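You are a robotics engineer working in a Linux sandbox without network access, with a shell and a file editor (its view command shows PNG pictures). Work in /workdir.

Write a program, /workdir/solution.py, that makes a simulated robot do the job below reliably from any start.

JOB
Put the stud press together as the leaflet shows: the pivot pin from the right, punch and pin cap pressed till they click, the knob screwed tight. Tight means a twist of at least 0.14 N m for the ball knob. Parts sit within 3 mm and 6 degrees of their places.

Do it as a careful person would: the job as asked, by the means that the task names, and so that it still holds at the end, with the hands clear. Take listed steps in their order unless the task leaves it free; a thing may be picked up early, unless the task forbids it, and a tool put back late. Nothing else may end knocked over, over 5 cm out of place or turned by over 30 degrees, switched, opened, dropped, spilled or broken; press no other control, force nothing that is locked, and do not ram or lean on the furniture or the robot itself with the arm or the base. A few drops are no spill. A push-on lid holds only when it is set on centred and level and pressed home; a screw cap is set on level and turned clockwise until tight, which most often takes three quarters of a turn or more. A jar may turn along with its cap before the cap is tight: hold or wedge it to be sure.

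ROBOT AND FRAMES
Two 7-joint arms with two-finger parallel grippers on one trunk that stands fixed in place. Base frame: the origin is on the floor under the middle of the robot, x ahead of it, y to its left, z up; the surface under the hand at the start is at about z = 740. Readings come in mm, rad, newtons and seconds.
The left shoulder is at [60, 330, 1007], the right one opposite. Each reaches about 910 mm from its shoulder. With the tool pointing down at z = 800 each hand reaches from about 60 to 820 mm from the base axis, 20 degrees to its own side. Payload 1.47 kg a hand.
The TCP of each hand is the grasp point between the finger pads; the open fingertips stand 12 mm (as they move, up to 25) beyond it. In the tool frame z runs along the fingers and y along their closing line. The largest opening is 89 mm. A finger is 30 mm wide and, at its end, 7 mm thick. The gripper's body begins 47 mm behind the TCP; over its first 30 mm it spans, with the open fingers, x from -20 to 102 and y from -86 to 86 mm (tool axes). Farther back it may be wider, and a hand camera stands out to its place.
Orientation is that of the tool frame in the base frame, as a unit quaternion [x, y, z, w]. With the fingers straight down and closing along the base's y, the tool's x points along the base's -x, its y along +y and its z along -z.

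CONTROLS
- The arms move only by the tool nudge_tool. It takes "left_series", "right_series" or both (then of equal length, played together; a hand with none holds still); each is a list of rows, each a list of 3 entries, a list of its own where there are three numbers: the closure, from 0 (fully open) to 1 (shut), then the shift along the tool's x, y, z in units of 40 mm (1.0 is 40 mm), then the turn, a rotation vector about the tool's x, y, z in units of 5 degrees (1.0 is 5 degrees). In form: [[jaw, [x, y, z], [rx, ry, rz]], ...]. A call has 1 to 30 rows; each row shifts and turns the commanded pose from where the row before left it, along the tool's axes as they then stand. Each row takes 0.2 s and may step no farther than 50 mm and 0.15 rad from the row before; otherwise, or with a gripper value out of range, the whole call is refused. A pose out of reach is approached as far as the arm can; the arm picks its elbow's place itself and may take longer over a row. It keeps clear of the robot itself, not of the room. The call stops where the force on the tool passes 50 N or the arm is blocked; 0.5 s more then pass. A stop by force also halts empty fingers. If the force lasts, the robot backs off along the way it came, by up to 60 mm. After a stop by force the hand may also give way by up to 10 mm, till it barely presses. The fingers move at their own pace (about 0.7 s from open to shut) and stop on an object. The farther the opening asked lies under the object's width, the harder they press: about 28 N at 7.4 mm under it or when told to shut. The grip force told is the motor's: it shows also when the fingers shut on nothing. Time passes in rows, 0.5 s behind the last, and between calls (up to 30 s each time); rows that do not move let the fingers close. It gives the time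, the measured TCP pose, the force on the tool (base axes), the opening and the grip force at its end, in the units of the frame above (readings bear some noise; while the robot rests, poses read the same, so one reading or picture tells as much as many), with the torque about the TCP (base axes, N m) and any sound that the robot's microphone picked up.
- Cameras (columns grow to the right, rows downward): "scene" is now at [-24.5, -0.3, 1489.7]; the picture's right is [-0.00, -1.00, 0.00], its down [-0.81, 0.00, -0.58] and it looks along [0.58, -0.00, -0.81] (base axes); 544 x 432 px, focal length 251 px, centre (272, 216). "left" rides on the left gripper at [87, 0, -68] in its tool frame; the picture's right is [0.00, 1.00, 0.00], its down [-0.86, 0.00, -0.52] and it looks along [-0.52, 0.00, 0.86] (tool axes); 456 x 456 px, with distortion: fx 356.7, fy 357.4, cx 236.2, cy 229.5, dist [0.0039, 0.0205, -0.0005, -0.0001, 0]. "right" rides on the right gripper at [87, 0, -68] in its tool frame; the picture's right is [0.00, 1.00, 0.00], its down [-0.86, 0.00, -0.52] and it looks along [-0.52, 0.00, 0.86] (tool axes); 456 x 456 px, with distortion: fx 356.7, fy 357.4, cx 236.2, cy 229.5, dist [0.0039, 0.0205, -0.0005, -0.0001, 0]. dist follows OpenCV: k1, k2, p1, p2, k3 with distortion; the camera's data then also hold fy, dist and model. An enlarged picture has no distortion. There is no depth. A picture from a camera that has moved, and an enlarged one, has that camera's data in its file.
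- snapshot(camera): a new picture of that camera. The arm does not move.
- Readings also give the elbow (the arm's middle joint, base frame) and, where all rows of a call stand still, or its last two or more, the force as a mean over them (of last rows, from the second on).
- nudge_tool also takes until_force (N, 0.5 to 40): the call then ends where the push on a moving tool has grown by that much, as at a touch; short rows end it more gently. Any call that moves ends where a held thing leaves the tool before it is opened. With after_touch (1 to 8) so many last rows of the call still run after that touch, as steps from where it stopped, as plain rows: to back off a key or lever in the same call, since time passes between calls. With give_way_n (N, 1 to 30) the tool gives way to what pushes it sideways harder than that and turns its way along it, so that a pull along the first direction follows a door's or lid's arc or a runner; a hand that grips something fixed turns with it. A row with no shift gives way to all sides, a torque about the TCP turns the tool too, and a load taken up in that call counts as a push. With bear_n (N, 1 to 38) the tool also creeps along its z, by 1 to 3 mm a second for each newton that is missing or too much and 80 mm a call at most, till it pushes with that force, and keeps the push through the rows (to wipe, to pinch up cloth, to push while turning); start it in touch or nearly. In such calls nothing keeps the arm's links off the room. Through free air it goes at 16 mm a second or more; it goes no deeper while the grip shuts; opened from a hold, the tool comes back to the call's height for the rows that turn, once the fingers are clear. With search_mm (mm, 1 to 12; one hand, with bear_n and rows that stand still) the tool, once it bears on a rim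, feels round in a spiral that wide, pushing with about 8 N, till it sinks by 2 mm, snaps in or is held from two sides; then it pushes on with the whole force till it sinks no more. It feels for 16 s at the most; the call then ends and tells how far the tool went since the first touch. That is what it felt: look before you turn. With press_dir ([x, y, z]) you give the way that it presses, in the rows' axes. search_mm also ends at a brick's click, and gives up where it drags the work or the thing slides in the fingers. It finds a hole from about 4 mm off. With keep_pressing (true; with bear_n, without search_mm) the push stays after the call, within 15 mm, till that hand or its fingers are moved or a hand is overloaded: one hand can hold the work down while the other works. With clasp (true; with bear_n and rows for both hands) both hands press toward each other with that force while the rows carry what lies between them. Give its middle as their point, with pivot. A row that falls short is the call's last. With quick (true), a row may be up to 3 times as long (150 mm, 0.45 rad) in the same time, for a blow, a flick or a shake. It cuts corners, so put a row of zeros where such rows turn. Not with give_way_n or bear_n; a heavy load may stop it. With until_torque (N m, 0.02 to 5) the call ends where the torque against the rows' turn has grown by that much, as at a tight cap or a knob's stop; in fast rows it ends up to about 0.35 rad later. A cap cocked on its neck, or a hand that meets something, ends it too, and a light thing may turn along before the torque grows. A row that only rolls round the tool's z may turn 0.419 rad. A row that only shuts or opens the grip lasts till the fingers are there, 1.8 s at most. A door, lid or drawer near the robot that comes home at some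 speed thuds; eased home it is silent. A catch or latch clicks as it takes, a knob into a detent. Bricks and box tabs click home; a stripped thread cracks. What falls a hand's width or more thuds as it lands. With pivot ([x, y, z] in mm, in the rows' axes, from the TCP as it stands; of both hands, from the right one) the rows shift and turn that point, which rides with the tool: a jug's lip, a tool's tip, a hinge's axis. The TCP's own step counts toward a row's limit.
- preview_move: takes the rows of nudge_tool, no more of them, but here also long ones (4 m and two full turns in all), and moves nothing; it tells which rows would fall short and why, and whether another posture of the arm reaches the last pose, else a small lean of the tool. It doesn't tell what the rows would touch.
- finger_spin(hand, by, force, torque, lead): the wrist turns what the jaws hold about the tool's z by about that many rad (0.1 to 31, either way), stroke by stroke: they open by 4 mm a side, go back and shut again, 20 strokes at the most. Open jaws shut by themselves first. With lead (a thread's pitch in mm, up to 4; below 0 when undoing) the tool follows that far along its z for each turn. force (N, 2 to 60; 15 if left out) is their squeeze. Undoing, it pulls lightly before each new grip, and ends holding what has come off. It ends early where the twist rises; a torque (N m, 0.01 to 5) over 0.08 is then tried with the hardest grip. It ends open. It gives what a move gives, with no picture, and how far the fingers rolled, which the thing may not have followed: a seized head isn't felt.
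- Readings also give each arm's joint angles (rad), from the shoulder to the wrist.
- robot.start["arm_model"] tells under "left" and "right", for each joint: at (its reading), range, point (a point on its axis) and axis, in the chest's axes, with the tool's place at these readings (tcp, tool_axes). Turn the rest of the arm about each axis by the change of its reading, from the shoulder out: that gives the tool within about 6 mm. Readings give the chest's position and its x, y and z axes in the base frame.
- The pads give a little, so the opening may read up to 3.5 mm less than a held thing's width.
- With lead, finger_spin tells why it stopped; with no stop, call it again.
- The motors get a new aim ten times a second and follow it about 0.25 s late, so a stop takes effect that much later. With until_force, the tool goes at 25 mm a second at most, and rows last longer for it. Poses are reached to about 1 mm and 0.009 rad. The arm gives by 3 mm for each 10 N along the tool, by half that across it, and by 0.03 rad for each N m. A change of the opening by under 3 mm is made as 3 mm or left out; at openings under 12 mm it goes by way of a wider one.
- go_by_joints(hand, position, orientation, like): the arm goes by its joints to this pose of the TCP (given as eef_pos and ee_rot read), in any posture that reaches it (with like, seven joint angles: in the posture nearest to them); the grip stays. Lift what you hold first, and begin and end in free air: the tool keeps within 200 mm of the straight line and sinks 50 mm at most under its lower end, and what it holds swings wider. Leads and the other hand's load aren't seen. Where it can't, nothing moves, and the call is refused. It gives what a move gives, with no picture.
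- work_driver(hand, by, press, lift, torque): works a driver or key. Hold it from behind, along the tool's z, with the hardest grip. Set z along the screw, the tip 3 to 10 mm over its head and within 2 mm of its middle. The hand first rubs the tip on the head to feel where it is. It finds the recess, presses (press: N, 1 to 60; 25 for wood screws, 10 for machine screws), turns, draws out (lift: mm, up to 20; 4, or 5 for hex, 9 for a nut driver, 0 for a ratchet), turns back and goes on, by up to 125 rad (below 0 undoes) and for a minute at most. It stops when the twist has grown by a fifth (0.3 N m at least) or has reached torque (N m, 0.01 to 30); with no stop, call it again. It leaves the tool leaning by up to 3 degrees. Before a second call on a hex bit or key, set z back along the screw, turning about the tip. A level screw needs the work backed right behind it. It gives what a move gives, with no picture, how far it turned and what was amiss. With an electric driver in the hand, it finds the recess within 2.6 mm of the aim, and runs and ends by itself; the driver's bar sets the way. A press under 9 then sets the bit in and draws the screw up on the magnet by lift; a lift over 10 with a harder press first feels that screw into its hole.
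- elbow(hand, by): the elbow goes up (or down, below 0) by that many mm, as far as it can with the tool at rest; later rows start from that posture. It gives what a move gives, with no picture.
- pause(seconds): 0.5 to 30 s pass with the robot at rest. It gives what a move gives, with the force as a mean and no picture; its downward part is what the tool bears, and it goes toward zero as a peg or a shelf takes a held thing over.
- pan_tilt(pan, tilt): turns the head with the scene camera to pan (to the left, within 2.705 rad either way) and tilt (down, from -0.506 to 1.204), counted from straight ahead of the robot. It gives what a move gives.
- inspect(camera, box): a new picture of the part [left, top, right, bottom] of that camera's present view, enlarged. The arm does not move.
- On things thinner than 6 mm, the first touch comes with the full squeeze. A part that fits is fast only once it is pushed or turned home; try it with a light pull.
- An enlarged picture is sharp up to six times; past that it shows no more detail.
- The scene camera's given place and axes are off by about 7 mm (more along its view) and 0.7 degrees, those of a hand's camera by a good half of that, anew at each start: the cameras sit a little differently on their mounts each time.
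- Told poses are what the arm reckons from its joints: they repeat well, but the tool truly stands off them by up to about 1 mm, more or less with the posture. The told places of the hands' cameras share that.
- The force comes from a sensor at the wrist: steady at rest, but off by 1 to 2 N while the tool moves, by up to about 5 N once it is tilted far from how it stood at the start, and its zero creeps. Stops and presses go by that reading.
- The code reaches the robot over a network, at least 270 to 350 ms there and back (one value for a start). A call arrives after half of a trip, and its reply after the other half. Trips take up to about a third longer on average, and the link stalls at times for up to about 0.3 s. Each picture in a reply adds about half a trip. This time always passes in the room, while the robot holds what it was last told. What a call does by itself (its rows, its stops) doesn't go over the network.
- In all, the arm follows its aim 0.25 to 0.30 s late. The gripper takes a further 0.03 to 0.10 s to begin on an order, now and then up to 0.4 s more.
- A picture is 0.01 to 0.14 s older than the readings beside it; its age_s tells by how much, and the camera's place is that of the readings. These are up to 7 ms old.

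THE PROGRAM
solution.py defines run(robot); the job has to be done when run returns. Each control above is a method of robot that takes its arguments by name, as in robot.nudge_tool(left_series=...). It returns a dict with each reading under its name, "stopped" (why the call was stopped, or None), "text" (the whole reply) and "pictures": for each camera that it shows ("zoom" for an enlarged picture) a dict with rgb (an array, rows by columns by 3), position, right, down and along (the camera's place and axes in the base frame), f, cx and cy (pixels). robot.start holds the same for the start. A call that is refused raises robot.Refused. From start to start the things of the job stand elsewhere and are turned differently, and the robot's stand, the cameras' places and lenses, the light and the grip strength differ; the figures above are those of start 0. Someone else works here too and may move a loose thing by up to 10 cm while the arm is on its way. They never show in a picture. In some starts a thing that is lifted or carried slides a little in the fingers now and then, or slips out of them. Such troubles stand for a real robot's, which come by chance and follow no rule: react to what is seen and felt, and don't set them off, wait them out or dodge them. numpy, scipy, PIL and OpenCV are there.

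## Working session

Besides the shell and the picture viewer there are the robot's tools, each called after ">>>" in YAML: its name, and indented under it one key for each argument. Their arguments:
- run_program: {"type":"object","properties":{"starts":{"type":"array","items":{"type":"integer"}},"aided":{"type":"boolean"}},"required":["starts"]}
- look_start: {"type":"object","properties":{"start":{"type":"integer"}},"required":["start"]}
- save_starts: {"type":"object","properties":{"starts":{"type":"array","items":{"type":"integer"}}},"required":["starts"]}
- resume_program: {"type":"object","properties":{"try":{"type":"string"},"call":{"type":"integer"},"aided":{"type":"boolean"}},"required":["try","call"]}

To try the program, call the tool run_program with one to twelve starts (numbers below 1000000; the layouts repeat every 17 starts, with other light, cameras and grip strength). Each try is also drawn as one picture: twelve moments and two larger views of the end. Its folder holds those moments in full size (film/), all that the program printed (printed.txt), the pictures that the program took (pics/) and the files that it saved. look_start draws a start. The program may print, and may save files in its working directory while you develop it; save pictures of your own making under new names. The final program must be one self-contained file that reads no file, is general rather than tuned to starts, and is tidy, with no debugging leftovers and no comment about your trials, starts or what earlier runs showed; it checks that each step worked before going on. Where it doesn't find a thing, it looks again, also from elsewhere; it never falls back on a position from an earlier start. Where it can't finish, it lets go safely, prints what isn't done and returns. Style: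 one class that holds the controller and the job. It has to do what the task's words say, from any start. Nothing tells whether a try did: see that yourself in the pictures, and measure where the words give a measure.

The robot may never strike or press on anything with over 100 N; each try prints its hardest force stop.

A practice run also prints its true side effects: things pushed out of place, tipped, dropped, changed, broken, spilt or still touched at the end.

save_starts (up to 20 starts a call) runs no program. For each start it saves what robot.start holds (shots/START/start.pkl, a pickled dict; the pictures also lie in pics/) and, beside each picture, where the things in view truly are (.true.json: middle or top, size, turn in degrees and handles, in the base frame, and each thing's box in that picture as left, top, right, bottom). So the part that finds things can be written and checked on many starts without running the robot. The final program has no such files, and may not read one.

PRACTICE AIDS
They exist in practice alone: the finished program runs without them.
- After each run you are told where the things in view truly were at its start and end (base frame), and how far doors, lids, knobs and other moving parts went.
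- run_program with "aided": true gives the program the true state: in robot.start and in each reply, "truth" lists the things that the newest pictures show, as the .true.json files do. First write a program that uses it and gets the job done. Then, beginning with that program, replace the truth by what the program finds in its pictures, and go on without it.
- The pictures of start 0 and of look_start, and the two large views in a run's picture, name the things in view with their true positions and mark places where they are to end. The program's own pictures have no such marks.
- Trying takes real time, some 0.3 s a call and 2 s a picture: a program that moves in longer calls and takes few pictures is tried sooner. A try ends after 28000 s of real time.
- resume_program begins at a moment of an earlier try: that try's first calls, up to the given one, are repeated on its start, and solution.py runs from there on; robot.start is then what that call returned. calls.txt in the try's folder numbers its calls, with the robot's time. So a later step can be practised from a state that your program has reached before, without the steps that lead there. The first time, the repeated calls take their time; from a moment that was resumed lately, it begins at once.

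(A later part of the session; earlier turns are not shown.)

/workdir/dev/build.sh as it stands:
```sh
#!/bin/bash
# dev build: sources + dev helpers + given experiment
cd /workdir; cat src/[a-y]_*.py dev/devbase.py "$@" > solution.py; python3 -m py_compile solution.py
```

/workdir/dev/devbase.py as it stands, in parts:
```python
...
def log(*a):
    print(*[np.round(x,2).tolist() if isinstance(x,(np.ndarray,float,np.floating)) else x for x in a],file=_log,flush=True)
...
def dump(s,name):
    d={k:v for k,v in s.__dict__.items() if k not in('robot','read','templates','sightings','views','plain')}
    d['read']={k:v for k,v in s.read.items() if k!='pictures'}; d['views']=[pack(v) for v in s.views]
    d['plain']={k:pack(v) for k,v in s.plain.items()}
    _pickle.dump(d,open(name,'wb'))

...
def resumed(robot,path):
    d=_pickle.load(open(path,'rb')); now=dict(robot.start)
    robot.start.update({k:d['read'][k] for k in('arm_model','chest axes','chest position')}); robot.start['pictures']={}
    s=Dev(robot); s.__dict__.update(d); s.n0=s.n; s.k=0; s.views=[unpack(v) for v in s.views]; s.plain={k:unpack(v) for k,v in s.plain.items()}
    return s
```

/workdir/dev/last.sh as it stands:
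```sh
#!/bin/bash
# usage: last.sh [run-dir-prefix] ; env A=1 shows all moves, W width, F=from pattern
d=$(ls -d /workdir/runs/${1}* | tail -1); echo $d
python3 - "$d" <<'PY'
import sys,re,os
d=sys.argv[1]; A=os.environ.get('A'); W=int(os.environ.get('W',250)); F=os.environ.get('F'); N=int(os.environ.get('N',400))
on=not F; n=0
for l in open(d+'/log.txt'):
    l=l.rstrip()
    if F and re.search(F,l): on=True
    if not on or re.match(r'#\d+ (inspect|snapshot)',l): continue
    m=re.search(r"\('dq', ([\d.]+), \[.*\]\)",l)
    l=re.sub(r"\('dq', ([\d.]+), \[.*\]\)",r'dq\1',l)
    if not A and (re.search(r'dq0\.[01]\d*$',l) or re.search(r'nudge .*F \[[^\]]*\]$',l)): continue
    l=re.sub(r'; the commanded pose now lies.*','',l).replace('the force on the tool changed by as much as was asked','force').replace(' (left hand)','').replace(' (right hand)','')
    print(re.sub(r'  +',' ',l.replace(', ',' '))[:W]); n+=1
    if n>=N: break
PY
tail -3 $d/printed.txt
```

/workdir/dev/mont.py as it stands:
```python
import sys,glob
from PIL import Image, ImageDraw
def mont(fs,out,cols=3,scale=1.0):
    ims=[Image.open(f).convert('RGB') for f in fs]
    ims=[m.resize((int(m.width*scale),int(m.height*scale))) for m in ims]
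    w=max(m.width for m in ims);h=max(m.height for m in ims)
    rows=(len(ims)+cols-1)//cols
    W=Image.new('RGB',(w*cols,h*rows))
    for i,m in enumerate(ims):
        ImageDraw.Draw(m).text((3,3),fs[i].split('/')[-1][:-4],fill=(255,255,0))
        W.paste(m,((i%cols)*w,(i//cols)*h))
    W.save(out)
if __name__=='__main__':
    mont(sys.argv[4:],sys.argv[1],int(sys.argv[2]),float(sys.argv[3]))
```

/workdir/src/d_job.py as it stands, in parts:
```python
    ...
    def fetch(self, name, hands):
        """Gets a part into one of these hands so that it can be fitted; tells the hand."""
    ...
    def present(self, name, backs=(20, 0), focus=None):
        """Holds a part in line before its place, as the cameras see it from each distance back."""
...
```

```bash
cd /workdir && cat src/c_eye.py
```

```text
    # ------------------------------------------------------------ seeing

    def eye(self, view):
        """The pose of the camera that took a picture."""
        return inv(self.station[view.camera]) @ view.told @ self.mount[view.camera]

    def look(self, camera, point=None, radius=None, tiles=1):
        """An undistorted picture, enlarged round a point if one is given, put together from tiles."""
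        plain = self.plain[camera]
        middle = half = plain.size / 2
        if point is not None:
            eye = self.eye(plain) if camera == 'scene' else self.tool(camera) @ CAMERA @ self.mount[camera]
            ahead = carry(inv(eye), np.array(point, float))
            half = np.clip(plain.f * radius / max(ahead[2], 1) * half / half.min(), half / 6, half)
            middle = np.clip(project(plain, ahead), half, plain.size - half)
        whole, side = None, 2 * half / (0.95 * tiles + 0.05)
        for corner in itertools.product(range(tiles), repeat=2):
            corner = middle - half + 0.95 * side * corner
            corners = np.round([corner, corner + side]).astype(int).ravel().tolist()
            tile = self.call('inspect', camera=camera, box=corners)['pictures']['zoom']
            if whole is None:
                size = (np.array(tile['rgb'].shape[:2]) * (0.95 * tiles + 0.05)).astype(int) - 8 * (tiles - 1)
                whole = dict(tile, rgb=np.full((*size, 3), np.nan, np.float32))
            scale = whole['f'] / tile['f']
            shift = [whole[key] - 0.5 - scale * (tile[key] - 0.5) for key in ('cx', 'cy')]
            laid = cv2.warpAffine(np.float32(tile['rgb']) + 1, np.c_[np.eye(2) * scale, shift], size[::-1],
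                                  flags=cv2.INTER_NEAREST if tiles == 1 else cv2.INTER_LINEAR, borderValue=(np.nan,) * 3)
            ratio = whole['rgb'] / laid
            gain = np.nanmedian(ratio, (0, 1)) if np.isfinite(ratio).any() else 1
            whole['rgb'] = np.where(np.isnan(whole['rgb']), laid * gain, whole['rgb'])
        whole['rgb'] = np.nan_to_num(whole['rgb'], nan=np.nanmedian(whole['rgb']))
        return picture(camera, whole, sum((moved(self.body(hand), self.station[hand]) for hand in self.hands), []))

    def screens(self, view, name):
        """All that may hide a thing in a picture."""
        arms = [thing for thing in view.arms if distance(view.told[None, :3, 3], [thing])[0] > 12]
        arms = moved(arms, inv(self.station[view.camera]))
        if name in SHAPES:
            return arms + self.fixtures([name]) + solids(self.leaflet[:1])
        return arms + [solid for part, at in self.parts.items() for solid in solids(SHAPES[part], at)]

    def template(self, name, direction, count):
        """About count points, with tangents, of a thing's outline as seen from a direction."""
        key = name, *direction, count
        if key not in self.templates:
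            points, tangents = outline(LOOKS[name][0], MIDDLES[name] + unit(direction) * 700, 1.5)
            if name == 'ram' and direction[0] > 1:  # the polished shaft shows a streak along its axis
                streak = np.array([(9, 0, z) for z in range(4, 84, 3)])
                points, tangents = np.vstack([points, streak]), np.vstack([tangents, 0 * streak + UP])
            flat = points - np.outer(points @ unit(direction), unit(direction))
            apart = np.sort(np.unique(np.round(flat / 2.5), axis=0, return_index=True)[1])
            chosen = apart[np.linspace(0, len(apart) - 1, count).astype(int)]
            self.templates[key] = points[chosen].astype(np.float32), tangents[chosen].astype(np.float32)
        return self.templates[key]

    def depth_map(self, view, name):
        """How far each pixel may look for a thing: up to other things, and not at all on their edges."""
        if name not in view.maps:
            rays = np.mgrid[2:view.size[1]:4, 2:view.size[0]:4][::-1].transpose(1, 2, 0)
            rays = np.dstack([(rays - view.centre) / view.f, np.ones(rays.shape[:2])])
            eye = self.eye(view)
            things = moved(self.screens(view, name), inv(eye))
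            depth = 2000 * (1 - cover(2000 * rays.reshape(-1, 3), np.zeros(3), things).reshape(rays.shape[:2]))
            depth[[0, -1]] = depth[:, [0, -1]] = -100
            depth = cv2.resize(depth.astype(np.float32) + 4, view.size, interpolation=cv2.INTER_NEAREST)
            if name in SHAPES:
                known = sum((moved(SHAPES[part], at) for part, at in self.parts.items() if part != name), LOOKS['press'][0])
                points = carry(inv(eye), outline(known, eye[:3, 3], 1.5)[0])
                points = points[sample(view, depth, project(view, points)) > points[:, 2] - 4]
                for pixel, away in zip(project(view, points), points[:, 2]):
                    cv2.circle(depth, np.round(pixel).astype(int), int(1.5 + 1.5 * view.f / max(away, 60)), -100, -1)
            view.maps[name] = depth
        return view.maps[name]

    def match(self, name, poses, view, blur, count=60):
        """A picture's evidence for a thing at each pose: below 0 where it should show there and doesn't."""
        _, colour, marks, _ = LOOKS[name]
        depth, poses = self.depth_map(view, name), (inv(self.eye(view)) @ poses).astype(np.float32)
        marks = carry(poses, np.array(marks, np.float32))
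        middles, pixels = marks.mean(1), project(view, marks)
        seen = sample(view, depth, pixels) > marks[..., 2]
        score = -0.15 * seen.mean(1)
        white = self.white.get(view.camera, np.full(3, np.median(view.rgb)))
        hue = ((sample(view, tint_map(view, colour, white), pixels) * seen).sum(1) + 0.01) / (seen.sum(1) + 0.02)
        shown = np.flatnonzero(inside(view, project(view, middles), -60) & (middles[:, 2] > 30) & (hue > 0.1))
        poses, middles, hue = poses[shown], middles[shown], np.minimum(0.2 + 1.3 * hue[shown, None], 1)
        toward = -unit(np.einsum('nij,ni->nj', poses[:, :3, :3], middles))
        if name in ROUND:
            poses = poses @ pose(turn=np.degrees(np.arctan2(toward[:, 1:2], toward[:, :1])) * UP).astype(np.float32)
            toward = np.c_[norm(toward[:, :2], axis=1), 0 * shown, toward[:, 2]]
        groups = np.round(toward * 6).astype(int)
        codes = (groups + 6) @ [1, 13, 169]
        for code in np.unique(codes):
            chosen = np.flatnonzero(codes == code)
            points, tangents = self.template(name, groups[chosen[0]], count)
            points, tangents = carry(poses[chosen], points), tangents @ poses[chosen, :3, :3].transpose(0, 2, 1)
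            x, y = (tangents[..., i] * points[..., 2] - points[..., i] * tangents[..., 2] for i in (0, 1))
            pixels = project(view, points)
            edges = sample(view, edge_map(view, blur * view.f / np.median(middles[chosen, 2])), pixels)
            agreed = (edges[..., 0] * (x * x - y * y) + edges[..., 1] * 2 * x * y) / (x * x + y * y + 1e-3)
            seen = sample(view, depth, pixels) > points[..., 2]
            score[shown[chosen]] = ((agreed * hue[chosen] - 0.15) * seen).mean(1)
        return score

    def narrow(self, name, poses, views, stages, axes=np.eye(3), doubt=None):
        """Jitters and selects poses in stages of (blur, kept, shift, turn); the best one and its evidence."""
        for blur, kept, shift, turn in stages:
            poses = np.repeat(poses, max(1, 1500 // len(poses)), axis=0)
            jitter = self.rng.normal(size=(2, len(poses), 3)) * self.rng.uniform(0, 1.3, (len(poses), 1))
            middles = carry(poses, MIDDLES[name][None])[:, 0]
            poses = pose(middles + (jitter[0] * shift) @ axes.T, (jitter[1] * turn) @ axes.T) @ pose(-middles) @ poses
            scores = np.array([self.match(name, poses, view, blur) for view in views]).T
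            best = np.argsort((doubt(poses) if doubt else 0) - scores.sum(1))[:kept]
            poses, scores = poses[best], scores[best]
        return poses[0], scores[0]

    def fit(self, name, views, model, leeway, start=0.0, reaches=(5, 3, 2, 2)):
        """Parameters, expected within leeway of 0, that lay the shapes' edges on those of the pictures.

        model(parameters, k) is the shapes' pose in the frame of camera k.  Also tells the share of
        the visible edges that was found in each picture.
        """
        shapes, leeway = LOOKS[name][0], np.array(leeway, float)
        found = 0 * leeway + start
        screens = [moved(self.screens(view, name), inv(self.eye(view))) for view in views]
        for reach in reaches:
            slopes, offsets, weights, owners = [], [], [], []
            for k, view in enumerate(views):
                at = model(found, k)
                step = 5 * norm(carry(at, shapes[0][1][:3, 3])) / view.f
                points, tangents = outline(shapes, inv(at)[:3, 3], step)
                ahead = carry(at, points)
                seen = inside(view, project(view, ahead), 4) & (ahead[:, 2] > 30) & (cover(ahead, np.zeros(3), screens[k], 1.5) == 0)
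                if not seen.any():
                    continue
                points, pixels = points[seen], project(view, ahead[seen])
                normals = unit(project(view, carry(at, points + 0.1 * tangents[seen])) - pixels)[:, ::-1] * [1, -1]
                offset, clear = nearest_edges(view, pixels, normals, reach)
                slope = np.array([((project(view, carry(model(found + 0.01 * nudge, k), points)) - pixels)
                                   * normals).sum(1) / 0.01 for nudge in np.eye(len(found))]).T
                for values, new in zip((slopes, offsets, weights, owners),
                                       (slope, offset + slope @ found, clear, np.full(len(clear), k))):
                    values.append(new)
            if not slopes:
                return found, np.zeros(len(views))
            slopes, offsets, weights, owners = map(np.concatenate, (slopes, offsets, weights, owners))
            for scale in (reach / 2, reach / 3, reach / 3):
                weighted = slopes.T * weights / (1 + ((offsets - slopes @ found) / scale) ** 2) * 0.3
                found = np.linalg.solve(weighted @ slopes + np.diag(leeway ** -2), weighted @ offsets)
        good = (abs(offsets - slopes @ found) < 1.2) & (weights > 0.15)
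        return found, np.bincount(owners, good, len(views)) / np.maximum(np.bincount(owners, None, len(views)), 20)

    def ground(self, points):
        """The height of what lies under some points."""
        height = np.full(len(points), TABLE)
        for _, at, half in solids(BOARD + CASTING[:2]):
            over = (abs(points[:, :2] - at[:2, 3]) < half[:2]).all(1)
            height[over] = np.maximum(height[over], at[2, 3] + half[2])
        return height

    def resting(self, name, spots, yaws, heights=None):
        """The poses in which a thing may rest with its middle over some spots."""
        shapes, _, marks, tilts = LOOKS[name]
        out = []
        for tilt in tilts:
            for yaw in yaws[:1] if name in ROUND and tilt % 180 == 0 else yaws:
                at = pose(turn=(0, 0, yaw)) @ pose(turn=(tilt, 0, 0)) @ pose(-np.mean(marks, 0))
                points = skin(solids(shapes, at), 6)
                foot = points[points[:, 2] < points[:, 2].min() + 1].mean(0)
                floor = self.ground(spots + foot[:2]) - points[:, 2].min() if heights is None else heights
                out.append(pose(np.c_[spots, floor + 0 * spots[:, 0]]) @ at)
        return np.concatenate(out)

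    def search(self, name, views, poses, blur=4.0, rivals=12):
        """The best of many poses, bettered, and each picture's evidence for it."""
        scores = sum(self.match(name, poses, view, blur, 36) for view in views)
        poses, found = poses[np.argsort(-scores)[:20000]], []
        length = np.ptp(skin(solids(LOOKS[name][0]), 30), axis=0).max()
        spin = 50 * blur / length
        stages = [(blur * size, kept, np.array([1, 1, 0.4]) * blur * size, np.array([1.2, 1.2, 2]) * spin * size)
                  for size, kept in ((0.75, 60), (0.5, 25), (0.35, 10), (0.25, 1))]
        while len(poses) and len(found) < rivals:
            middles = carry(poses, MIDDLES[name][None])[:, 0]
            axes = poses[:, :3, 2:3] if name in ROUND else poses[:, :3, :3]
            alike = (norm(middles - middles[0], axis=1) < 15 + length / 4) & ((axes * axes[0]).sum(1).min(1) > 0.8)
            found.append(self.narrow(name, poses[alike][:60], views, stages))
            poses = poses[~alike]
        return max(found, key=lambda pair: pair[1].sum())

    def refine(self, name, at, views, shift, turn, axes=np.eye(3), rough=None):
        """A pose bettered by the pictures' edges, within so many mm and degrees along the given axes."""
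        eyes, middle = [inv(self.eye(view)) for view in views], carry(at, MIDDLES[name])
        start = np.eye(4) if rough is None else pose(-middle) @ rough @ inv(at) @ pose(middle)
        start = np.r_[start[:3, 3] @ axes, Rotation.from_matrix(start[:3, :3]).as_rotvec(degrees=True) @ axes]

        def changed(by):
            return pose(middle + axes @ by[:3], axes @ by[3:6]) @ pose(-middle) @ at

        def model(by, k):  # each view has a depth of its own, so that a part's apparent size doesn't place it
            return pose(unit(carry(eyes[k], middle)) * by[6 + k]) @ eyes[k] @ changed(by)

        depths = np.full(len(views), 5.0 if name in SHAPES else 0.01)
        found, shares = self.fit(name, views, model, np.r_[shift, turn, depths], np.r_[start, 0 * depths])
        return changed(found), shares

    def anchored(self, view):
        """The view, with its camera's place put right by the edges of the press in it."""
        at, shares = self.refine('press', np.eye(4), [view], [0.7] * 3, [0.12] * 3)
        if shares[0] > 0.5:
            view.told = self.station[view.camera] @ inv(at) @ inv(self.station[view.camera]) @ view.told
        return view

    def measure(self, name, cameras, shift=(3, 3, 3), turn=(3, 3, 3), focus=None):
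        """Betters a part's pose from close pictures and tells their evidence for it.

        The part may be off by about shift and turn: along the tool's axes if a hand holds it.
        """
        at, holder = self.place(name), self.holder(name)
        point, radius = focus or (MIDDLES[name], {'lever': 105, 'ram': 70}.get(name, 42))
        views = [self.look(camera, carry(at, np.array(point)), radius) for camera in cameras]
        if distance(carry(at, np.array([point])), solids(FRAME))[0] < 60:
            views = [self.anchored(view) for view in views]
        axes = self.tool(holder)[:3, :3] if holder else np.eye(3)
        stages = [(blur, kept, np.multiply(shift, size), np.multiply(turn, size))
                  for blur, kept, size in ((2.5, 40, 1), (1.2, 15, 0.4), (0.6, 1, 0.15))]

        def doubt(poses):
            off = (carry(poses, MIDDLES[name][None])[:, 0] - carry(at, MIDDLES[name])) @ axes / shift
            tipped = np.degrees(np.cross(at[:3, 2], poses[:, :3, 2])) @ axes / turn
            return 0.02 * (off ** 2 + tipped ** 2).sum(1)

        rough, evidence = self.narrow(name, at[None], views, stages, axes, doubt)
        rough = realigned(at, rough) if name in ROUND else rough
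        fine, shares = self.refine(name, at, views, shift, turn, axes, rough)
        self.note(name, views, at, rough, fine, evidence, shares)
        if evidence.max() > 0.1:
            self.put(name, realigned(at, fine) if name in ROUND else fine)
        return evidence

    def watch(self, hand, points, across=None, keep_off=(), name=None):
        """Takes a hand to where its camera sees some points, if possible square to another line of sight."""
        points, things = np.array(points, float), self.room(hand) + list(keep_off)
        screens = self.room(hand, [name])
        tools, costs = [], []
        for azimuth, height, away in itertools.product(np.radians(range(0, 360, 30)), (0.15, 0.6, 1.5, 6), (190, 260)):
            toward = -unit([np.cos(azimuth), np.sin(azimuth), height])
            eye = pointing(points.mean(0) - toward * away, toward, UP)
            cost = 8 * (cover(points, eye[:3, 3], screens) > 0).mean() + away / 150
            cost += 0 if across is None else 4 * (toward @ unit(across)) ** 2
            tools += [eye @ pose(turn=(0, 0, roll)) @ inv(CAMERA) for roll in range(0, 360, 90)]
            costs += [cost] * 4
        costs += np.maximum(35 - self.hand_gap(np.array(tools), self.width(hand), things, 15), 0) * 0.3
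        plan = self.best(hand, np.array(tools)[:, None], things, [self.width(hand)], costs, 60)
        if plan.path is None:
            raise RuntimeError(f'the {hand} camera finds no place to look from')
        self.travel(hand, plan.path[0], plan.posture)

    def calibrate(self, view, doubt):
        """Measures the press in one more picture and adjusts that camera's mount and station to all of them."""
        camera = view.camera
        at, _ = self.narrow('press', np.eye(4)[None], [view], [
            (doubt * size, kept, doubt * size, doubt * size / 8) for size, kept in ((1, 60), (0.5, 20), (0.25, 5), (0.1, 1))])
        before = self.station[camera]
        self.station[camera] = before @ at
        at, shares = self.refine('press', np.eye(4), [view], [5] * 3, [2] * 3)
        ahead, self.station[camera] = inv(self.eye(view)) @ at, before
        if shares[0] < 0.5:
            return False
        self.sightings[camera].append((view, ahead))
        views, aheads = zip(*self.sightings[camera])
        level = pose(before[:3, 3], UP * np.degrees(np.arctan2(before[1, 0], before[0, 0])))
        leeway = np.array([100] * 3 + [0.1, 0.1, 10] + [4, 4, 6] + [0.5] * 3 + [0.3] * 3 * len(views))
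        corners = np.array([[0, -60, 30], [0, 60, 30], [-40, 0, 180], [80, 0, 200], [60, 0, 0]], float)

        def model(by, k):
            return (inv(pose(by[12:].reshape(-1, 3)[k]) @ views[k].told @ pose(by[6:9], by[9:12]))
                    @ level @ pose(by[:3], by[3:6]))

        def misfit(by):
            return np.concatenate([by / leeway] + [(carry(model(by, k), corners) - carry(seen, corners)).ravel() / 2
                                                   for k, seen in enumerate(aheads)])

        by = least_squares(misfit, 0 * leeway).x
        for _ in range(2):
            self.station[camera], self.mount[camera] = level @ pose(by[:3], by[3:6]), pose(by[6:9], by[9:12])
            by, shares = self.fit('press', views, model, leeway, start=by, reaches=(4, 2))
        self.station[camera], self.mount[camera] = level @ pose(by[:3], by[3:6]), pose(by[6:9], by[9:12])
        wood = np.mgrid[-125:135:8, -235:235:8, 1:2].reshape(3, -1).T
        pixels = project(view, carry(inv(self.eye(view)), wood))
        shown = inside(view, pixels) & (cover(wood, self.eye(view)[:3, 3], self.screens(view, 'knob')) == 0)
        if shown.sum() > 300:
            self.white.setdefault(camera, np.median(sample(view, view.rgb, pixels[shown]), 0) / WOOD)
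        return True

    def find_press(self):
        """Finds the press with the head's camera, turning the head if need be, and then the leaflet."""
        spots = np.mgrid[250:800:12, -400:400:12].reshape(2, -1).T
        poses = self.resting('press', spots, np.arange(-32, 33, 4), heights=119)
        for turn in (None, (0.0, 0.95), (0.4, 0.85), (-0.4, 0.85)):
            if turn:
                self.call('pan_tilt', pan=turn[0], tilt=turn[1])
            self.station['scene'] = self.station['left']
            wide = self.plain['scene'] = self.look('scene')
            at, evidence = self.search('press', [wide], poses, 10, 3)
            self.station['scene'] = self.station['scene'] @ at
            if evidence[0] > 0.15 and self.calibrate(self.look('scene', (0, 0, 0), 330), 5):
                break
        else:
            raise RuntimeError("the press can't be found")
        self.station = dict.fromkeys(self.station, self.station['scene'])
        spots = np.mgrid[200:520:14, -400:480:14].reshape(2, -1).T
        at, evidence = self.search('leaflet', [wide], self.resting('leaflet', spots, np.arange(-40, 41, 4)), 10, 3)
        stand = pose((*at[:2, 3], TABLE), UP * np.degrees(np.arctan2(at[1, 0], at[0, 0])))
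        self.leaflet = moved(LEAFLET, stand) if evidence[0] > 0.2 else [box((200, 500), (-200, 500), (TABLE, 270))]

    def outlooks(self, hand):
        """Tool poses from which a hand's camera sees its side of the board; the first two see all of it."""
        side = 1 if hand == 'left' else -1
        return [pointing((-30, side * 150, 340), (-0.25, 0, -1), (-1, 0, 0)),
                pointing((10, side * 150, 340), (0.25, 0, -1), (1, 0, 0)),
                pointing((-10, side * 70, 290), (0, -side * 0.2, -1), (0, side, 0)),
                pointing((0, side * 150, 225), (0.1, -side, -0.15), UP)]

    def set_up(self):
        """Finds the press, measures it with each camera and takes the first survey pictures."""
        for hand in self.hands:
            self.open_to(hand, 89)
            self.park(hand)
        self.find_press()
        self.parts = dict(SOCKETS)
        self.views = [self.look('scene', (30, 0, 0), 330, 2)]
        for hand in self.hands:
            for k, outlook in enumerate(self.outlooks(hand)):
                self.travel(hand, outlook)
                view = self.look(hand, tiles=2) if k < 2 else self.look(hand, (10, 0, 130), 130)
                self.calibrate(view, 4 if self.sightings[hand] else 12)
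                self.views += [view] * (k < 2)
            if len(self.sightings[hand]) < 3:
                raise RuntimeError(f"the {hand} camera can't make out the press")
            self.park(hand)
        for view in self.views:
            view.maps.clear()

    def take_survey(self, shift=0):
        """Fresh pictures of the whole board from the head and from each free hand."""
        free = [hand for hand in self.hands if hand not in self.held]
        for hand in free:
            self.park(hand)
        self.views.append(self.look('scene', (30 + shift, 0, 0), 330, 2))
        for hand in free:
            for outlook in self.outlooks(hand)[:2]:
                self.travel(hand, pose((shift, 0, abs(shift) / 2)) @ outlook)
                self.views.append(self.look(hand, tiles=2))
            self.park(hand)

    def locate(self, name):
        """Finds a loose part in the survey's pictures; while it is in doubt, looks closer or from elsewhere."""
        spots = np.mgrid[-270:330:6, -300:330:6].reshape(2, -1).T
        spots = spots[distance(np.c_[spots, self.ground(spots) + 12], self.fixtures() + solids(NEIGHBOURS)) > 6]
        poses = np.r_[self.resting(name, spots, np.arange(0, 360, 10)), [SOCKETS.get(name, GOALS[name]), GOALS[name]]]
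        free = [hand for hand in self.hands if hand not in self.held]
        shifts, examined = [-120, 120] + [0] * (not self.views), []
        while True:
            at, evidence = self.search(name, self.views, poses) if self.views else (np.eye(4), np.zeros(1))
            self.note(name, self.views, at, at, at, evidence, evidence)
            middle = carry(at, MIDDLES[name])
            if evidence.sum() > 0.7 and (evidence > 0.1).sum() > 1:
                break
            for view in self.views:
                view.maps.clear()
            again = sum(norm(middle - spot) < 25 for spot in examined)
            if evidence.sum() > 0.2 and again < 2 and len(examined) < 6 and free:
                hand = free[0] if middle[1] > 0 else free[-1]
                points = carry(at, np.array(LOOKS[name][2], float))
                self.watch(hand, points + UP * 3, middle - self.eye(self.views[-1])[:3, 3])
                self.views.append(self.look(hand, middle, 110))
                self.park(hand)
                examined.append(middle)
            elif shifts:
                self.take_survey(shifts.pop())
            else:
                raise RuntimeError(f"the {name} can't be found")
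        if name != 'spring':
            at = self.refine(name, at, self.views, [2] * 3, [3] * 3)[0]
        if name in ROUND and abs(at[2, 2]) > (0.9 if name == 'knob' else 0.97):
            for rest in self.resting(name, carry(at, MIDDLES[name])[None, :2], [0]):
                if rest[2, 2] * np.sign(at[2, 2]) > 0.99 and abs(carry(rest, MIDDLES[name])[2] - middle[2]) < 4.5:
                    at = rest
        self.parts[name] = at

    def survey(self):
        """Locates all parts whose place isn't known."""
        for name in ('lever', 'knob', 'cap', 'die', 'punch', 'ram', 'spring', 'pin'):
            if name not in self.parts and not self.holder(name):
                self.locate(name)
        self.views = []
```

```bash
cd /workdir && dev/last.sh 021; ls runs/021_start10 | tr '\n' ' '; tail -3 runs/021_start10/calls.txt; head -c 600 runs/021_start10/calls.txt; cat dev/offl.py dev/fake.py
```

```text
/workdir/runs/021_start10
===== die
 M1 die l at [-19.7 -195.2 41.2] ax [0.005 0.0 -1.0] d [0.3 -0.2 0.0] 0.3 r-f 0.1 ev [0.62] sh [0.99] ('true' [-20.0 -195.0 42.0] 0)
#60 t100 nudge l [-27.9 -195.0 65.5] w 44.0 F [-0.1 0.1 0.0] {'until_force': 7}
 M2 die srl at [-16.7 -7.7 76.4] ax [0.006 -0.008 -1.0] d [-0.3 1.5 0.8] 0.7 r-f 0.6 ev [0.0 0.31 0.37] sh [0.0 0.51 0.91] ('true' [-17.0 -8.0 76.0] 1)
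 M3 die srl at [-0.5 -0.2 68.8] ax [-0.006 -0.003 -1.0] d [0.2 0.0 0.1] 0.2 r-f 0.2 ev [0.0 0.17 0.22] sh [0.0 0.65 0.85] ('true' [-1.0 0.0 69.0] 0)
#77 t127 nudge l [-6.9 -6.1 75.8] w 23.6 F [-0.0 0.5 0.5] {'until_force': 6} stopped in row 5: force
 M4 die srl at [0.3 -0.1 52.1] ax [0.003 0.002 -1.0] d [0.3 -0.1 -0.0] 0.2 r-f 0.4 ev [0.0 0.25 0.47] sh [0.0 0.91 0.94] ('true' [0.0 0.0 52.0] 0)
CHECKPOINT die 82
===== spring
 M5 spring r at [31.2 176.8 -0.1] ax [-0.002 -0.005 -1.0] d [-0.2 -0.3 -0.0] 0.3 r-f 0.1 ev [0.59] sh [0.71] ('true' [32.0 177.0 13.0] 0)
#93 t157 nudge r [31.2 177.0 31.9] w 46.0 F [0.4 0.0 -0.1] {'until_force': 7}
 M6 spring srl at [-1.2 0.7 189.0] ax [0.011 0.002 -1.0] d [-1.5 0.9 0.7] 0.5 r-f 0.2 ev [-0.0 0.49 0.12] sh [0.61 0.66 0.58] ('true' [0.0 1.0 204.0] 0)
 M7 spring srl at [-0.2 -0.7 170.9] ax [0.008 -0.0 -1.0] d [-0.2 -0.6 2.1] 0.3 r-f 0.1 ev [-0.01 0.18 0.23] sh [0.25 0.63 0.64] ('true' [2.0 0.0 184.0] 0)
#110 t187 nudge r [2.0 -0.0 187.5] w 24.8 F [-0.3 -0.7 3.8] {'until_force': 6}
 M8 spring srl at [0.8 -0.3 159.1] ax [0.009 -0.014 -1.0] d [0.7 -0.1 0.6] 0.9 r-f 0.4 ev [0.02 0.11 0.31] sh [0.8 0.58 0.61] ('true' [2.0 1.0 171.0] 0)
CHECKPOINT spring 115
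===== ram
 M9 ram l at [-85.1 104.8 10.0] ax [-0.001 0.0 1.0] d [-0.2 -0.1 0.0] 0.0 r-f 0.2 ev [0.27] sh [0.84] ('true' [-85.0 105.0 48.0] 0)
#125 t212 nudge l [-85.2 104.9 95.9] w 39.2 F [-0.0 0.1 0.0] {'until_force': 7}
 M10 ram lr at [-29.8 -84.5 290.3] ax [0.007 1.0 -0.003] d [0.2 1.2 0.3] 0.6 r-f 0.4 ev [0.21 0.14] sh [0.44 0.62] ('true' [-29.0 -46.0 290.0] 90)
#135 t231 nudge r [-30.2 -109.9 290.0] w 48.0 F [0.4 -0.2 0.0] {'until_force': 7}
 M11 ram srl at [2.2 0.4 295.9] ax [0.065 -0.002 -0.998] d [4.7 0.3 -0.6] 4.0 r-f 0.2 ev [0.11 0.2 0.29] sh [0.96 0.88 0.94] ('true' [5.0 0.0 258.0] 176)
 M12 ram srl at [0.2 -0.0 276.7] ax [-0.001 0.001 -1.0] d [0.1 0.1 0.8] 0.1 r-f 0.3 ev [0.06 0.26 0.25] sh [0.8 0.8 0.92] ('true' [0.0 0.0 238.0] 180)
#156 t270 nudge r [0.0 -0.7 210.2] w 27.6 F [-1.0 -1.3 3.1] {'until_force': 6}
 M13 ram srl at [0.3 -0.1 184.3] ax [0.001 0.003 -1.0] d [0.3 0.1 -0.2] 0.2 r-f 0.3 ev [0.0 0.11 0.1] sh [0.05 0.71 0.77] ('true' [0.0 0.0 146.0] 180)
CHECKPOINT ram 161
M01_die.jpg M02_die.jpg M03_die.jpg M04_die.jpg M05_spring.jpg M06_spring.jpg M07_spring.jpg M08_spring.jpg M09_ram.jpg M10_ram.jpg M11_ram.jpg M12_ram.jpg M13_ram.jpg calls.txt film film.png log.txt pics printed.txt s_die.pkl s_ram.pkl s_spring.pkl solution.py 159 274.5 s inspect
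160 275.0 s inspect
161 275.5 s inspect
1 1.0 s nudge_tool
2 3.1 s go_by_joints
3 4.2 s nudge_tool
4 6.2 s go_by_joints
5 6.6 s inspect
6 8.2 s inspect
7 9.6 s inspect
8 10.2 s inspect
9 10.7 s inspect
10 11.3 s inspect
11 13.2 s go_by_joints
12 15.2 s go_by_joints
13 15.6 s inspect
14 16.1 s inspect
15 16.6 s inspect
16 17.2 s inspect
17 21.9 s go_by_joints
18 24.6 s go_by_joints
19 24.9 s inspect
20 25.4 s inspect
21 26.0 s inspect
22 26.5 s inspect
23 30.6 s go_by_joints
24 31.0 s inspect
25 34.4 s go_by_joints
26 36.7 s go_by_joints
27 39.0 s go_by_joints
28 41.3 s go_by_joints
29 41.7 s inspect
30 45.0 s go_by_joints
31 47.0 s exec(open('/workdir/dev/fake.py').read())
import time
from PIL import Image
np.set_printoptions(precision=2,suppress=True,linewidth=170)
NAMES={'cup die':'die','return spring':'spring','press ram':'ram','stud punch':'punch','press lever':'lever','pivot pin':'pin','pin cap':'cap','ball knob':'knob','stud press leaflet':'leaflet','press frame':'press'}
def load(n,run='016'):
    st,V,T=pickle.load(open(f'/workdir/runs/{run}_start{n}/views.pkl','rb'))
    r=Fake(0); r.start=st; s=StudPress(r); T={NAMES[k]:v for k,v in T.items() if k in NAMES}
    c=T['press']['centre']; S=s.S0=pose((c[0]-10,c[1],749)); s.T=T
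    s.station={k:S for k in ('left','right','scene')}; P=[]
    for cam,told,f,c,rgb,read,_ in V:
        s.read=read
        P.append(picture(cam,dict(position=told[:3,3],right=told[:3,0],down=told[:3,1],along=told[:3,2],f=f,cx=c[0]+.5,cy=c[1]+.5,rgb=rgb),sum((moved(s.body(h),S) for h in s.hands),[])))
        P[-1].raw=rgb; P[-1].tool={h:S@s.tool(h) for h in s.hands}
    return s,P
def draw(s,view,items,crop=None,scale=2,name='press'):
    im=cv2.resize(np.ascontiguousarray(getattr(view,'raw',view.rgb.astype(np.uint8))),None,fx=scale,fy=scale,interpolation=cv2.INTER_CUBIC)
    E=s.eye(view)
    for shapes,at in items:
        p,_=outline(shapes,(inv(at)@E)[:3,3],2.0); p=carry(at,p); p=p[cover(p,E[:3,3],s.screens(view,name))==0]
        for u in (project(view, carry(inv(E),p))+.5)*scale-.5:
            if 0<=u[0]<im.shape[1]-1 and 0<=u[1]<im.shape[0]-1: im[int(u[1]+.5),int(u[0]+.5)]=(255,0,255)
    if crop is not None:
        u=(project(view, carry(inv(E),np.array(crop[0],float)))*scale).astype(int); r=crop[1]
        im=np.array(Image.fromarray(im).crop((u[0]-r,u[1]-r,u[0]+r,u[1]+r)))
    return im
def sheet(ims,cols,out='/tmp/m.png'):
    w=max(i.shape[1] for i in ims); h=max(i.shape[0] for i in ims)
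    M=Image.new('RGB',(w*cols,h*((len(ims)+cols-1)//cols)))
    for k,i in enumerate(ims): M.paste(Image.fromarray(i),(w*(k%cols),h*(k//cols)))
    M.save(out)
def calib(s,P,show=False):
    s.station={k:pose((0,0,749)) for k in s.station}; s.parts=dict(SOCKETS)
    spots=np.mgrid[250:800:12,-400:400:12].reshape(2,-1).T
    at,sc=s.search('press',P[:1],s.resting('press',spots,np.arange(-24,25,4),heights=119),10)
    s.station['scene']=s.station['scene']@at
    ok=[s.calibrate(P[1],5)]
    for h,i in (('right',6),('left',10)):
        s.station[h]=s.station['scene']
        for k in range(4):
            ok.append(s.calibrate(P[i+k],(12,6,4,3)[k]))
        if show:
            D=inv(s.S0)@s.station[h]; M=s.mount[h]
            print('  ',h,D[:3,3],Rotation.from_matrix(D[:3,:3]).as_rotvec(degrees=True),'mount',M[:3,3],Rotation.from_matrix(M[:3,:3]).as_rotvec(degrees=True))
    if not all(ok): print('CALIB FAIL',ok)
def unpack(d):
    v=SimpleNamespace(**d); v.raw=cv2.imdecode(v.rgb,1); v.rgb=v.raw.astype(np.float32)+2; v.image=np.sqrt(v.rgb*(120/np.median(v.rgb)))*16; return v
def state(path):
    d=pickle.load(open(glob.glob(f'/workdir/runs/{path}')[0],'rb')); r=Fake(0); s=StudPress(r); s.__dict__.update(d)
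    s.views=[unpack(v) for v in s.views]; s.plain={k:unpack(v) for k,v in s.plain.items()}
    r.start=dict(r.start,**{k:s.read[k] for k in('arm_model','chest axes','chest position')})
    s.T={NAMES[k]:v for k,v in getattr(s,'truth',{}).items() if k in NAMES}
    return s
import pickle, json, sys, glob, os
import numpy as np
src=''.join(open(f).read() for f in sorted(glob.glob('/workdir/src/[a-y]_*.py')))
exec(compile(src,'src','exec'))
class Fake:
    class Refused(Exception): pass
    def __init__(s,n):
        s.start=pickle.load(open(f'/workdir/shots/{n}/start.pkl','rb'))
def truth(n):
    out={}
    for f in glob.glob(f'/workdir/shots/{n}/pics/*.true.json'):
        d=json.load(open(f))
        for t in (d if isinstance(d,list) else d.get('things',d.get('truth'))): out[t['name']]=t
    return out
def make(n):
    s=StudPress(Fake(n)); t=truth(n); c=t['press frame']['centre']; S=pose((c[0]-10,c[1],749))
    s.station={'left':S,'right':S,'scene':S}; s.parts=dict(SOCKETS); s.S0=S; s.T=t
    return s
```

```bash
cd /workdir && python3 dev/mont.py m1.png 1 1.0 runs/021_start10/M03_die.jpg runs/021_start10/M12_ram.jpg runs/021_start10/M13_ram.jpg; ls runs/005_start10/pics runs/006_start10/pics runs/002_start2/pics runs/003_start2/pics runs/004_start2/pics | tr '\n' ' '
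```

```text
runs/002_start2/pics: 000_left.json 000_left.png 000_right.json 000_right.png 000_scene.json 000_scene.png 004_scene.json 004_scene.png  runs/003_start2/pics: 000_left.json 000_left.png 000_right.json 000_right.png 000_scene.json 000_scene.png 005_left.json 005_left.png 006_zoom.json 006_zoom.png 007_zoom.json 007_zoom.png 008_zoom.json 008_zoom.png 010_zoom.json 010_zoom.png 011_scene.json 011_scene.png  runs/004_start2/pics: 000_left.json 000_left.png 000_right.json 000_right.png 000_scene.json 000_scene.png 005_left.json 005_left.png 006_zoom.json 006_zoom.png 007_zoom.json 007_zoom.png 008_zoom.json 008_zoom.png 010_zoom.json 010_zoom.png 011_zoom.json 011_zoom.png 012_zoom.json 012_zoom.png 013_zoom.json 013_zoom.png 014_zoom.json 014_zoom.png 015_zoom.json 015_zoom.png 016_zoom.json 016_zoom.png 017_zoom.json 017_zoom.png 018_zoom.json 018_zoom.png  runs/005_start10/pics: 000_left.json 000_left.png 000_right.json 000_right.png 000_scene.json 000_scene.png 005_right.json 005_right.png 006_zoom.json 006_zoom.png 007_zoom.json 007_zoom.png 008_zoom.json 008_zoom.png 009_zoom.json 009_zoom.png 014_right.json 014_right.png 015_zoom.json 015_zoom.png 016_zoom.json 016_zoom.png 017_zoom.json 017_zoom.png 018_zoom.json 018_zoom.png  runs/006_start10/pics: 000_left.json 000_left.png 000_right.json 000_right.png 000_scene.json 000_scene.png 004_right.json 004_right.png 005_zoom.json 005_zoom.png 007_right.json 007_right.png 011_right.json 011_right.png 012_zoom.json 012_zoom.png 014_zoom.json 014_zoom.png 015_zoom.json 015_zoom.png 019_right.json 019_right.png 020_zoom.json 020_zoom.png 021_zoom.json 021_zoom.png 022_zoom.json 022_zoom.png 024_zoom.json 024_zoom.png 028_left.json 028_left.png 029_zoom.json 029_zoom.png 030_zoom.json 030_zoom.png 031_zoom.json 031_zoom.png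 032_zoom.json 032_zoom.png 
```

View /workdir/m1.png

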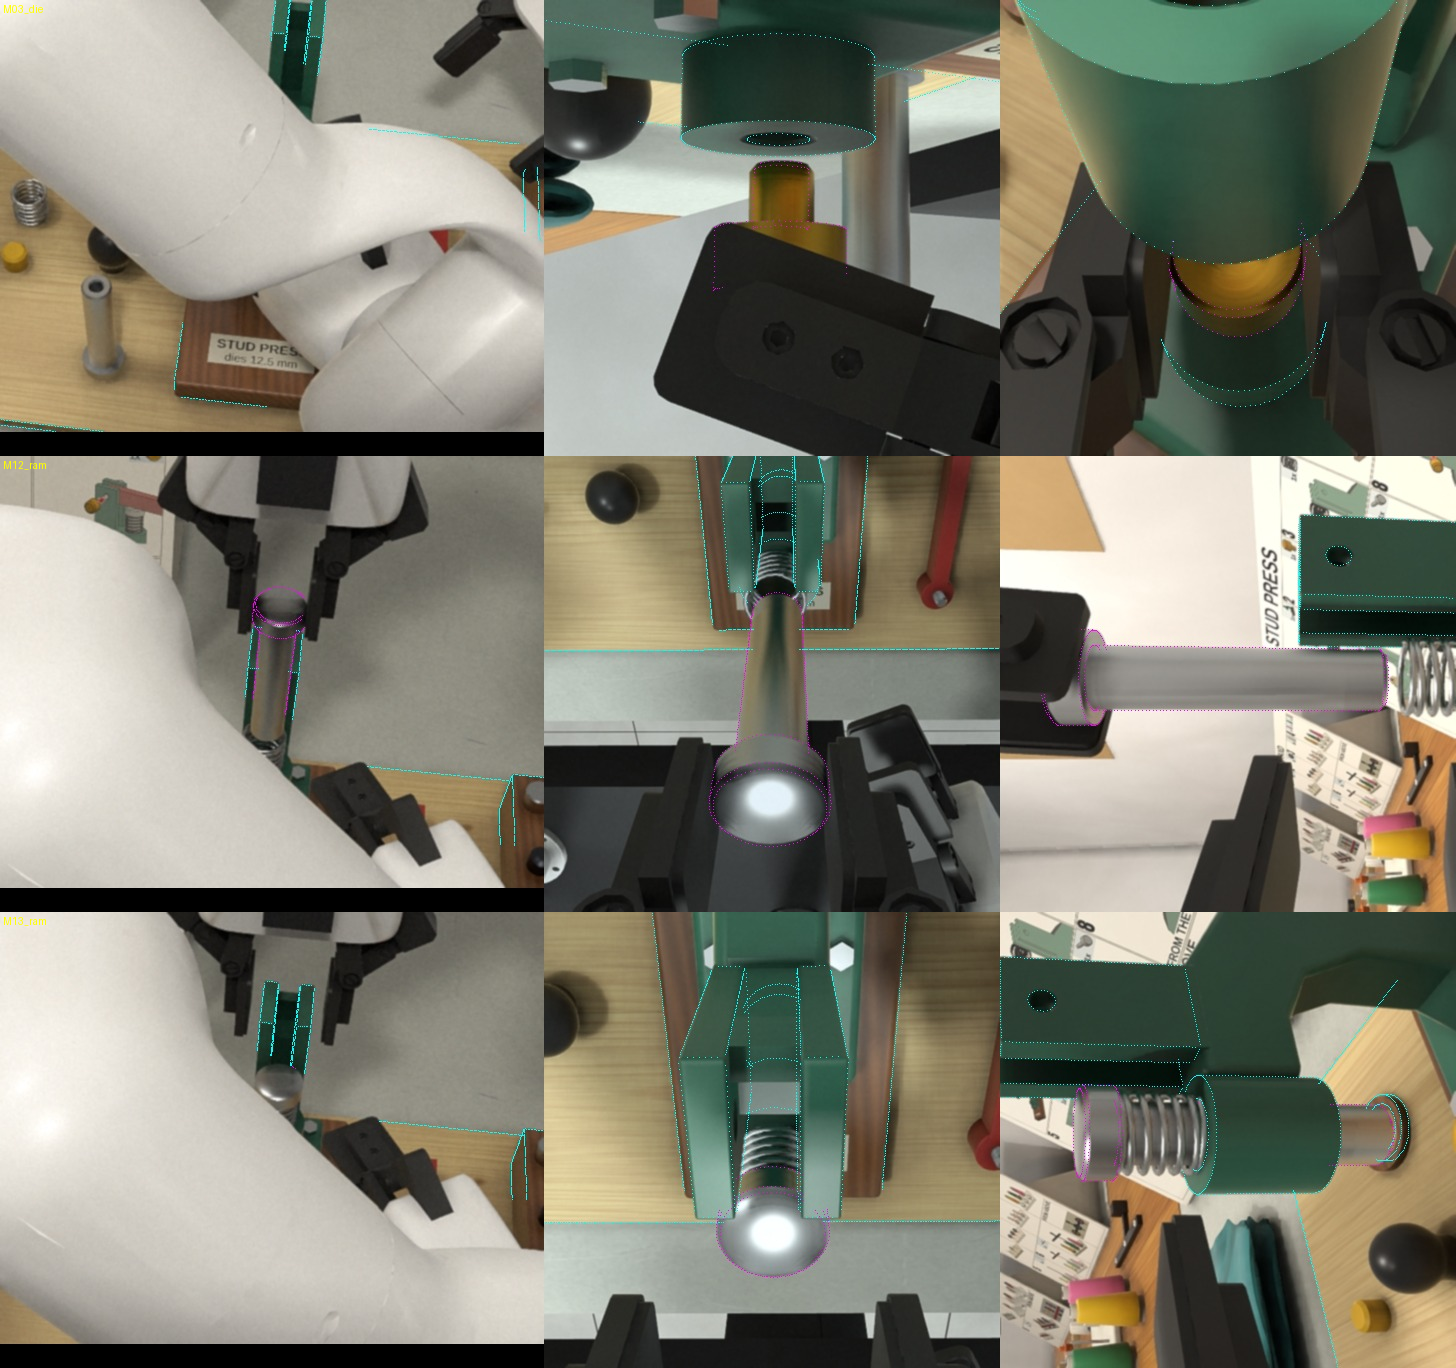

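```bash
cd /workdir && cat > dev/e7.py <<'E'
def run(robot):
    s=resumed(robot,'/workdir/runs/021_start10/s_ram.pkl')
    log('===== punch')
    hand=s.fetch('punch',s.hands)
    log('grip',s.held[hand][1].round(2).tolist())
    dump(s,'s_a.pkl'); log('CHECKPOINT',s.n)
    s.present('punch',backs=(30,))
    log('grip',s.held[hand][1].round(2).tolist())
    dump(s,'s_b.pkl'); log('CHECKPOINT',s.n)
E
dev/build.sh dev/e7.py
```

```text
(no output)
```

>>> resume_program:
  try: "021_start10"
  call: 161
  aided: true

```text
start 10: the program ran to its end; ended at 375 s after 52 calls; force stops 0; side effects: press punch is still touched; picture: runs/022_start10/film.png
truly, at the start (base frame, mm): cup die middle [450.0, -185.0, 791.0], turned -90.0 degrees; return spring middle [502.0, 187.0, 762.0], turned 178.0 degrees; press ram middle [385.0, 115.0, 797.0], turned 103.0 degrees; press lever middle [476.0, -105.0, 765.0], turned -90.0 degrees; pivot pin middle [560.0, -185.0, 777.0], turned 90.0 degrees; stud punch middle [505.0, -185.0, 792.0], turned -90.0 degrees; pin cap middle [458.0, 190.0, 756.0], turned -12.0 degrees; ball knob middle [468.0, 122.0, 768.0], turned 131.0 degrees; press frame middle [480.0, 10.0, 857.0], turned -90.0 degrees; press board middle [475.0, 10.0, 765.0], turned -90.0 degrees; folded teal t-shirt middle [485.0, 386.0, 770.0], turned -89.0 degrees; yellow t-shirt middle [410.0, -377.0, 766.0], its own corners (two of the hem, then the upper outer ends) [[466.0, -332.0, 760.0], [463.0, -364.0, 745.0], [407.0, -349.0, 745.0], [464.0, -481.0, 745.0]], the middle of its top edge [376.0, -393.0, 748.0], 23% lying open; folded teal t-shirt middle [491.0, 391.0, 750.0], turned -91.0 degrees
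truly, at the end (base frame, mm): cup die middle [470.0, 10.0, 801.0], turned -60.0 degrees; return spring middle [523.0, -77.0, 762.0], turned -28.0 degrees; press ram middle [441.0, -84.0, 761.0], turned -82.0 degrees; press lever middle [476.0, -111.0, 765.0], turned -86.0 degrees; pivot pin middle [560.0, -185.0, 777.0], turned 90.0 degrees; stud punch middle [450.0, 32.0, 853.0], turned 14.0 degrees; pin cap middle [458.0, 190.0, 756.0], turned -12.0 degrees; ball knob middle [468.0, 122.0, 768.0], turned 131.0 degrees; press frame middle [480.0, 10.0, 857.0], turned -90.0 degrees; press board middle [475.0, 10.0, 765.0], turned -90.0 degrees; stud press leaflet middle [776.0, 308.0, 873.0], turned -87.0 degrees; folded teal t-shirt middle [485.0, 386.0, 770.0], turned -89.0 degrees; folded teal t-shirt middle [491.0, 391.0, 750.0], turned -91.0 degrees; yellow t-shirt middle [410.0, -377.0, 766.0], its own corners (two of the hem, then the upper outer ends) [[466.0, -332.0, 760.0], [463.0, -364.0, 745.0], [407.0, -349.0, 745.0], [464.0, -481.0, 745.0]], the middle of its top edge [376.0, -393.0, 748.0], 23% lying open; shirt tray middle [520.0, -385.0, 760.0], turned -90.0 degrees
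```

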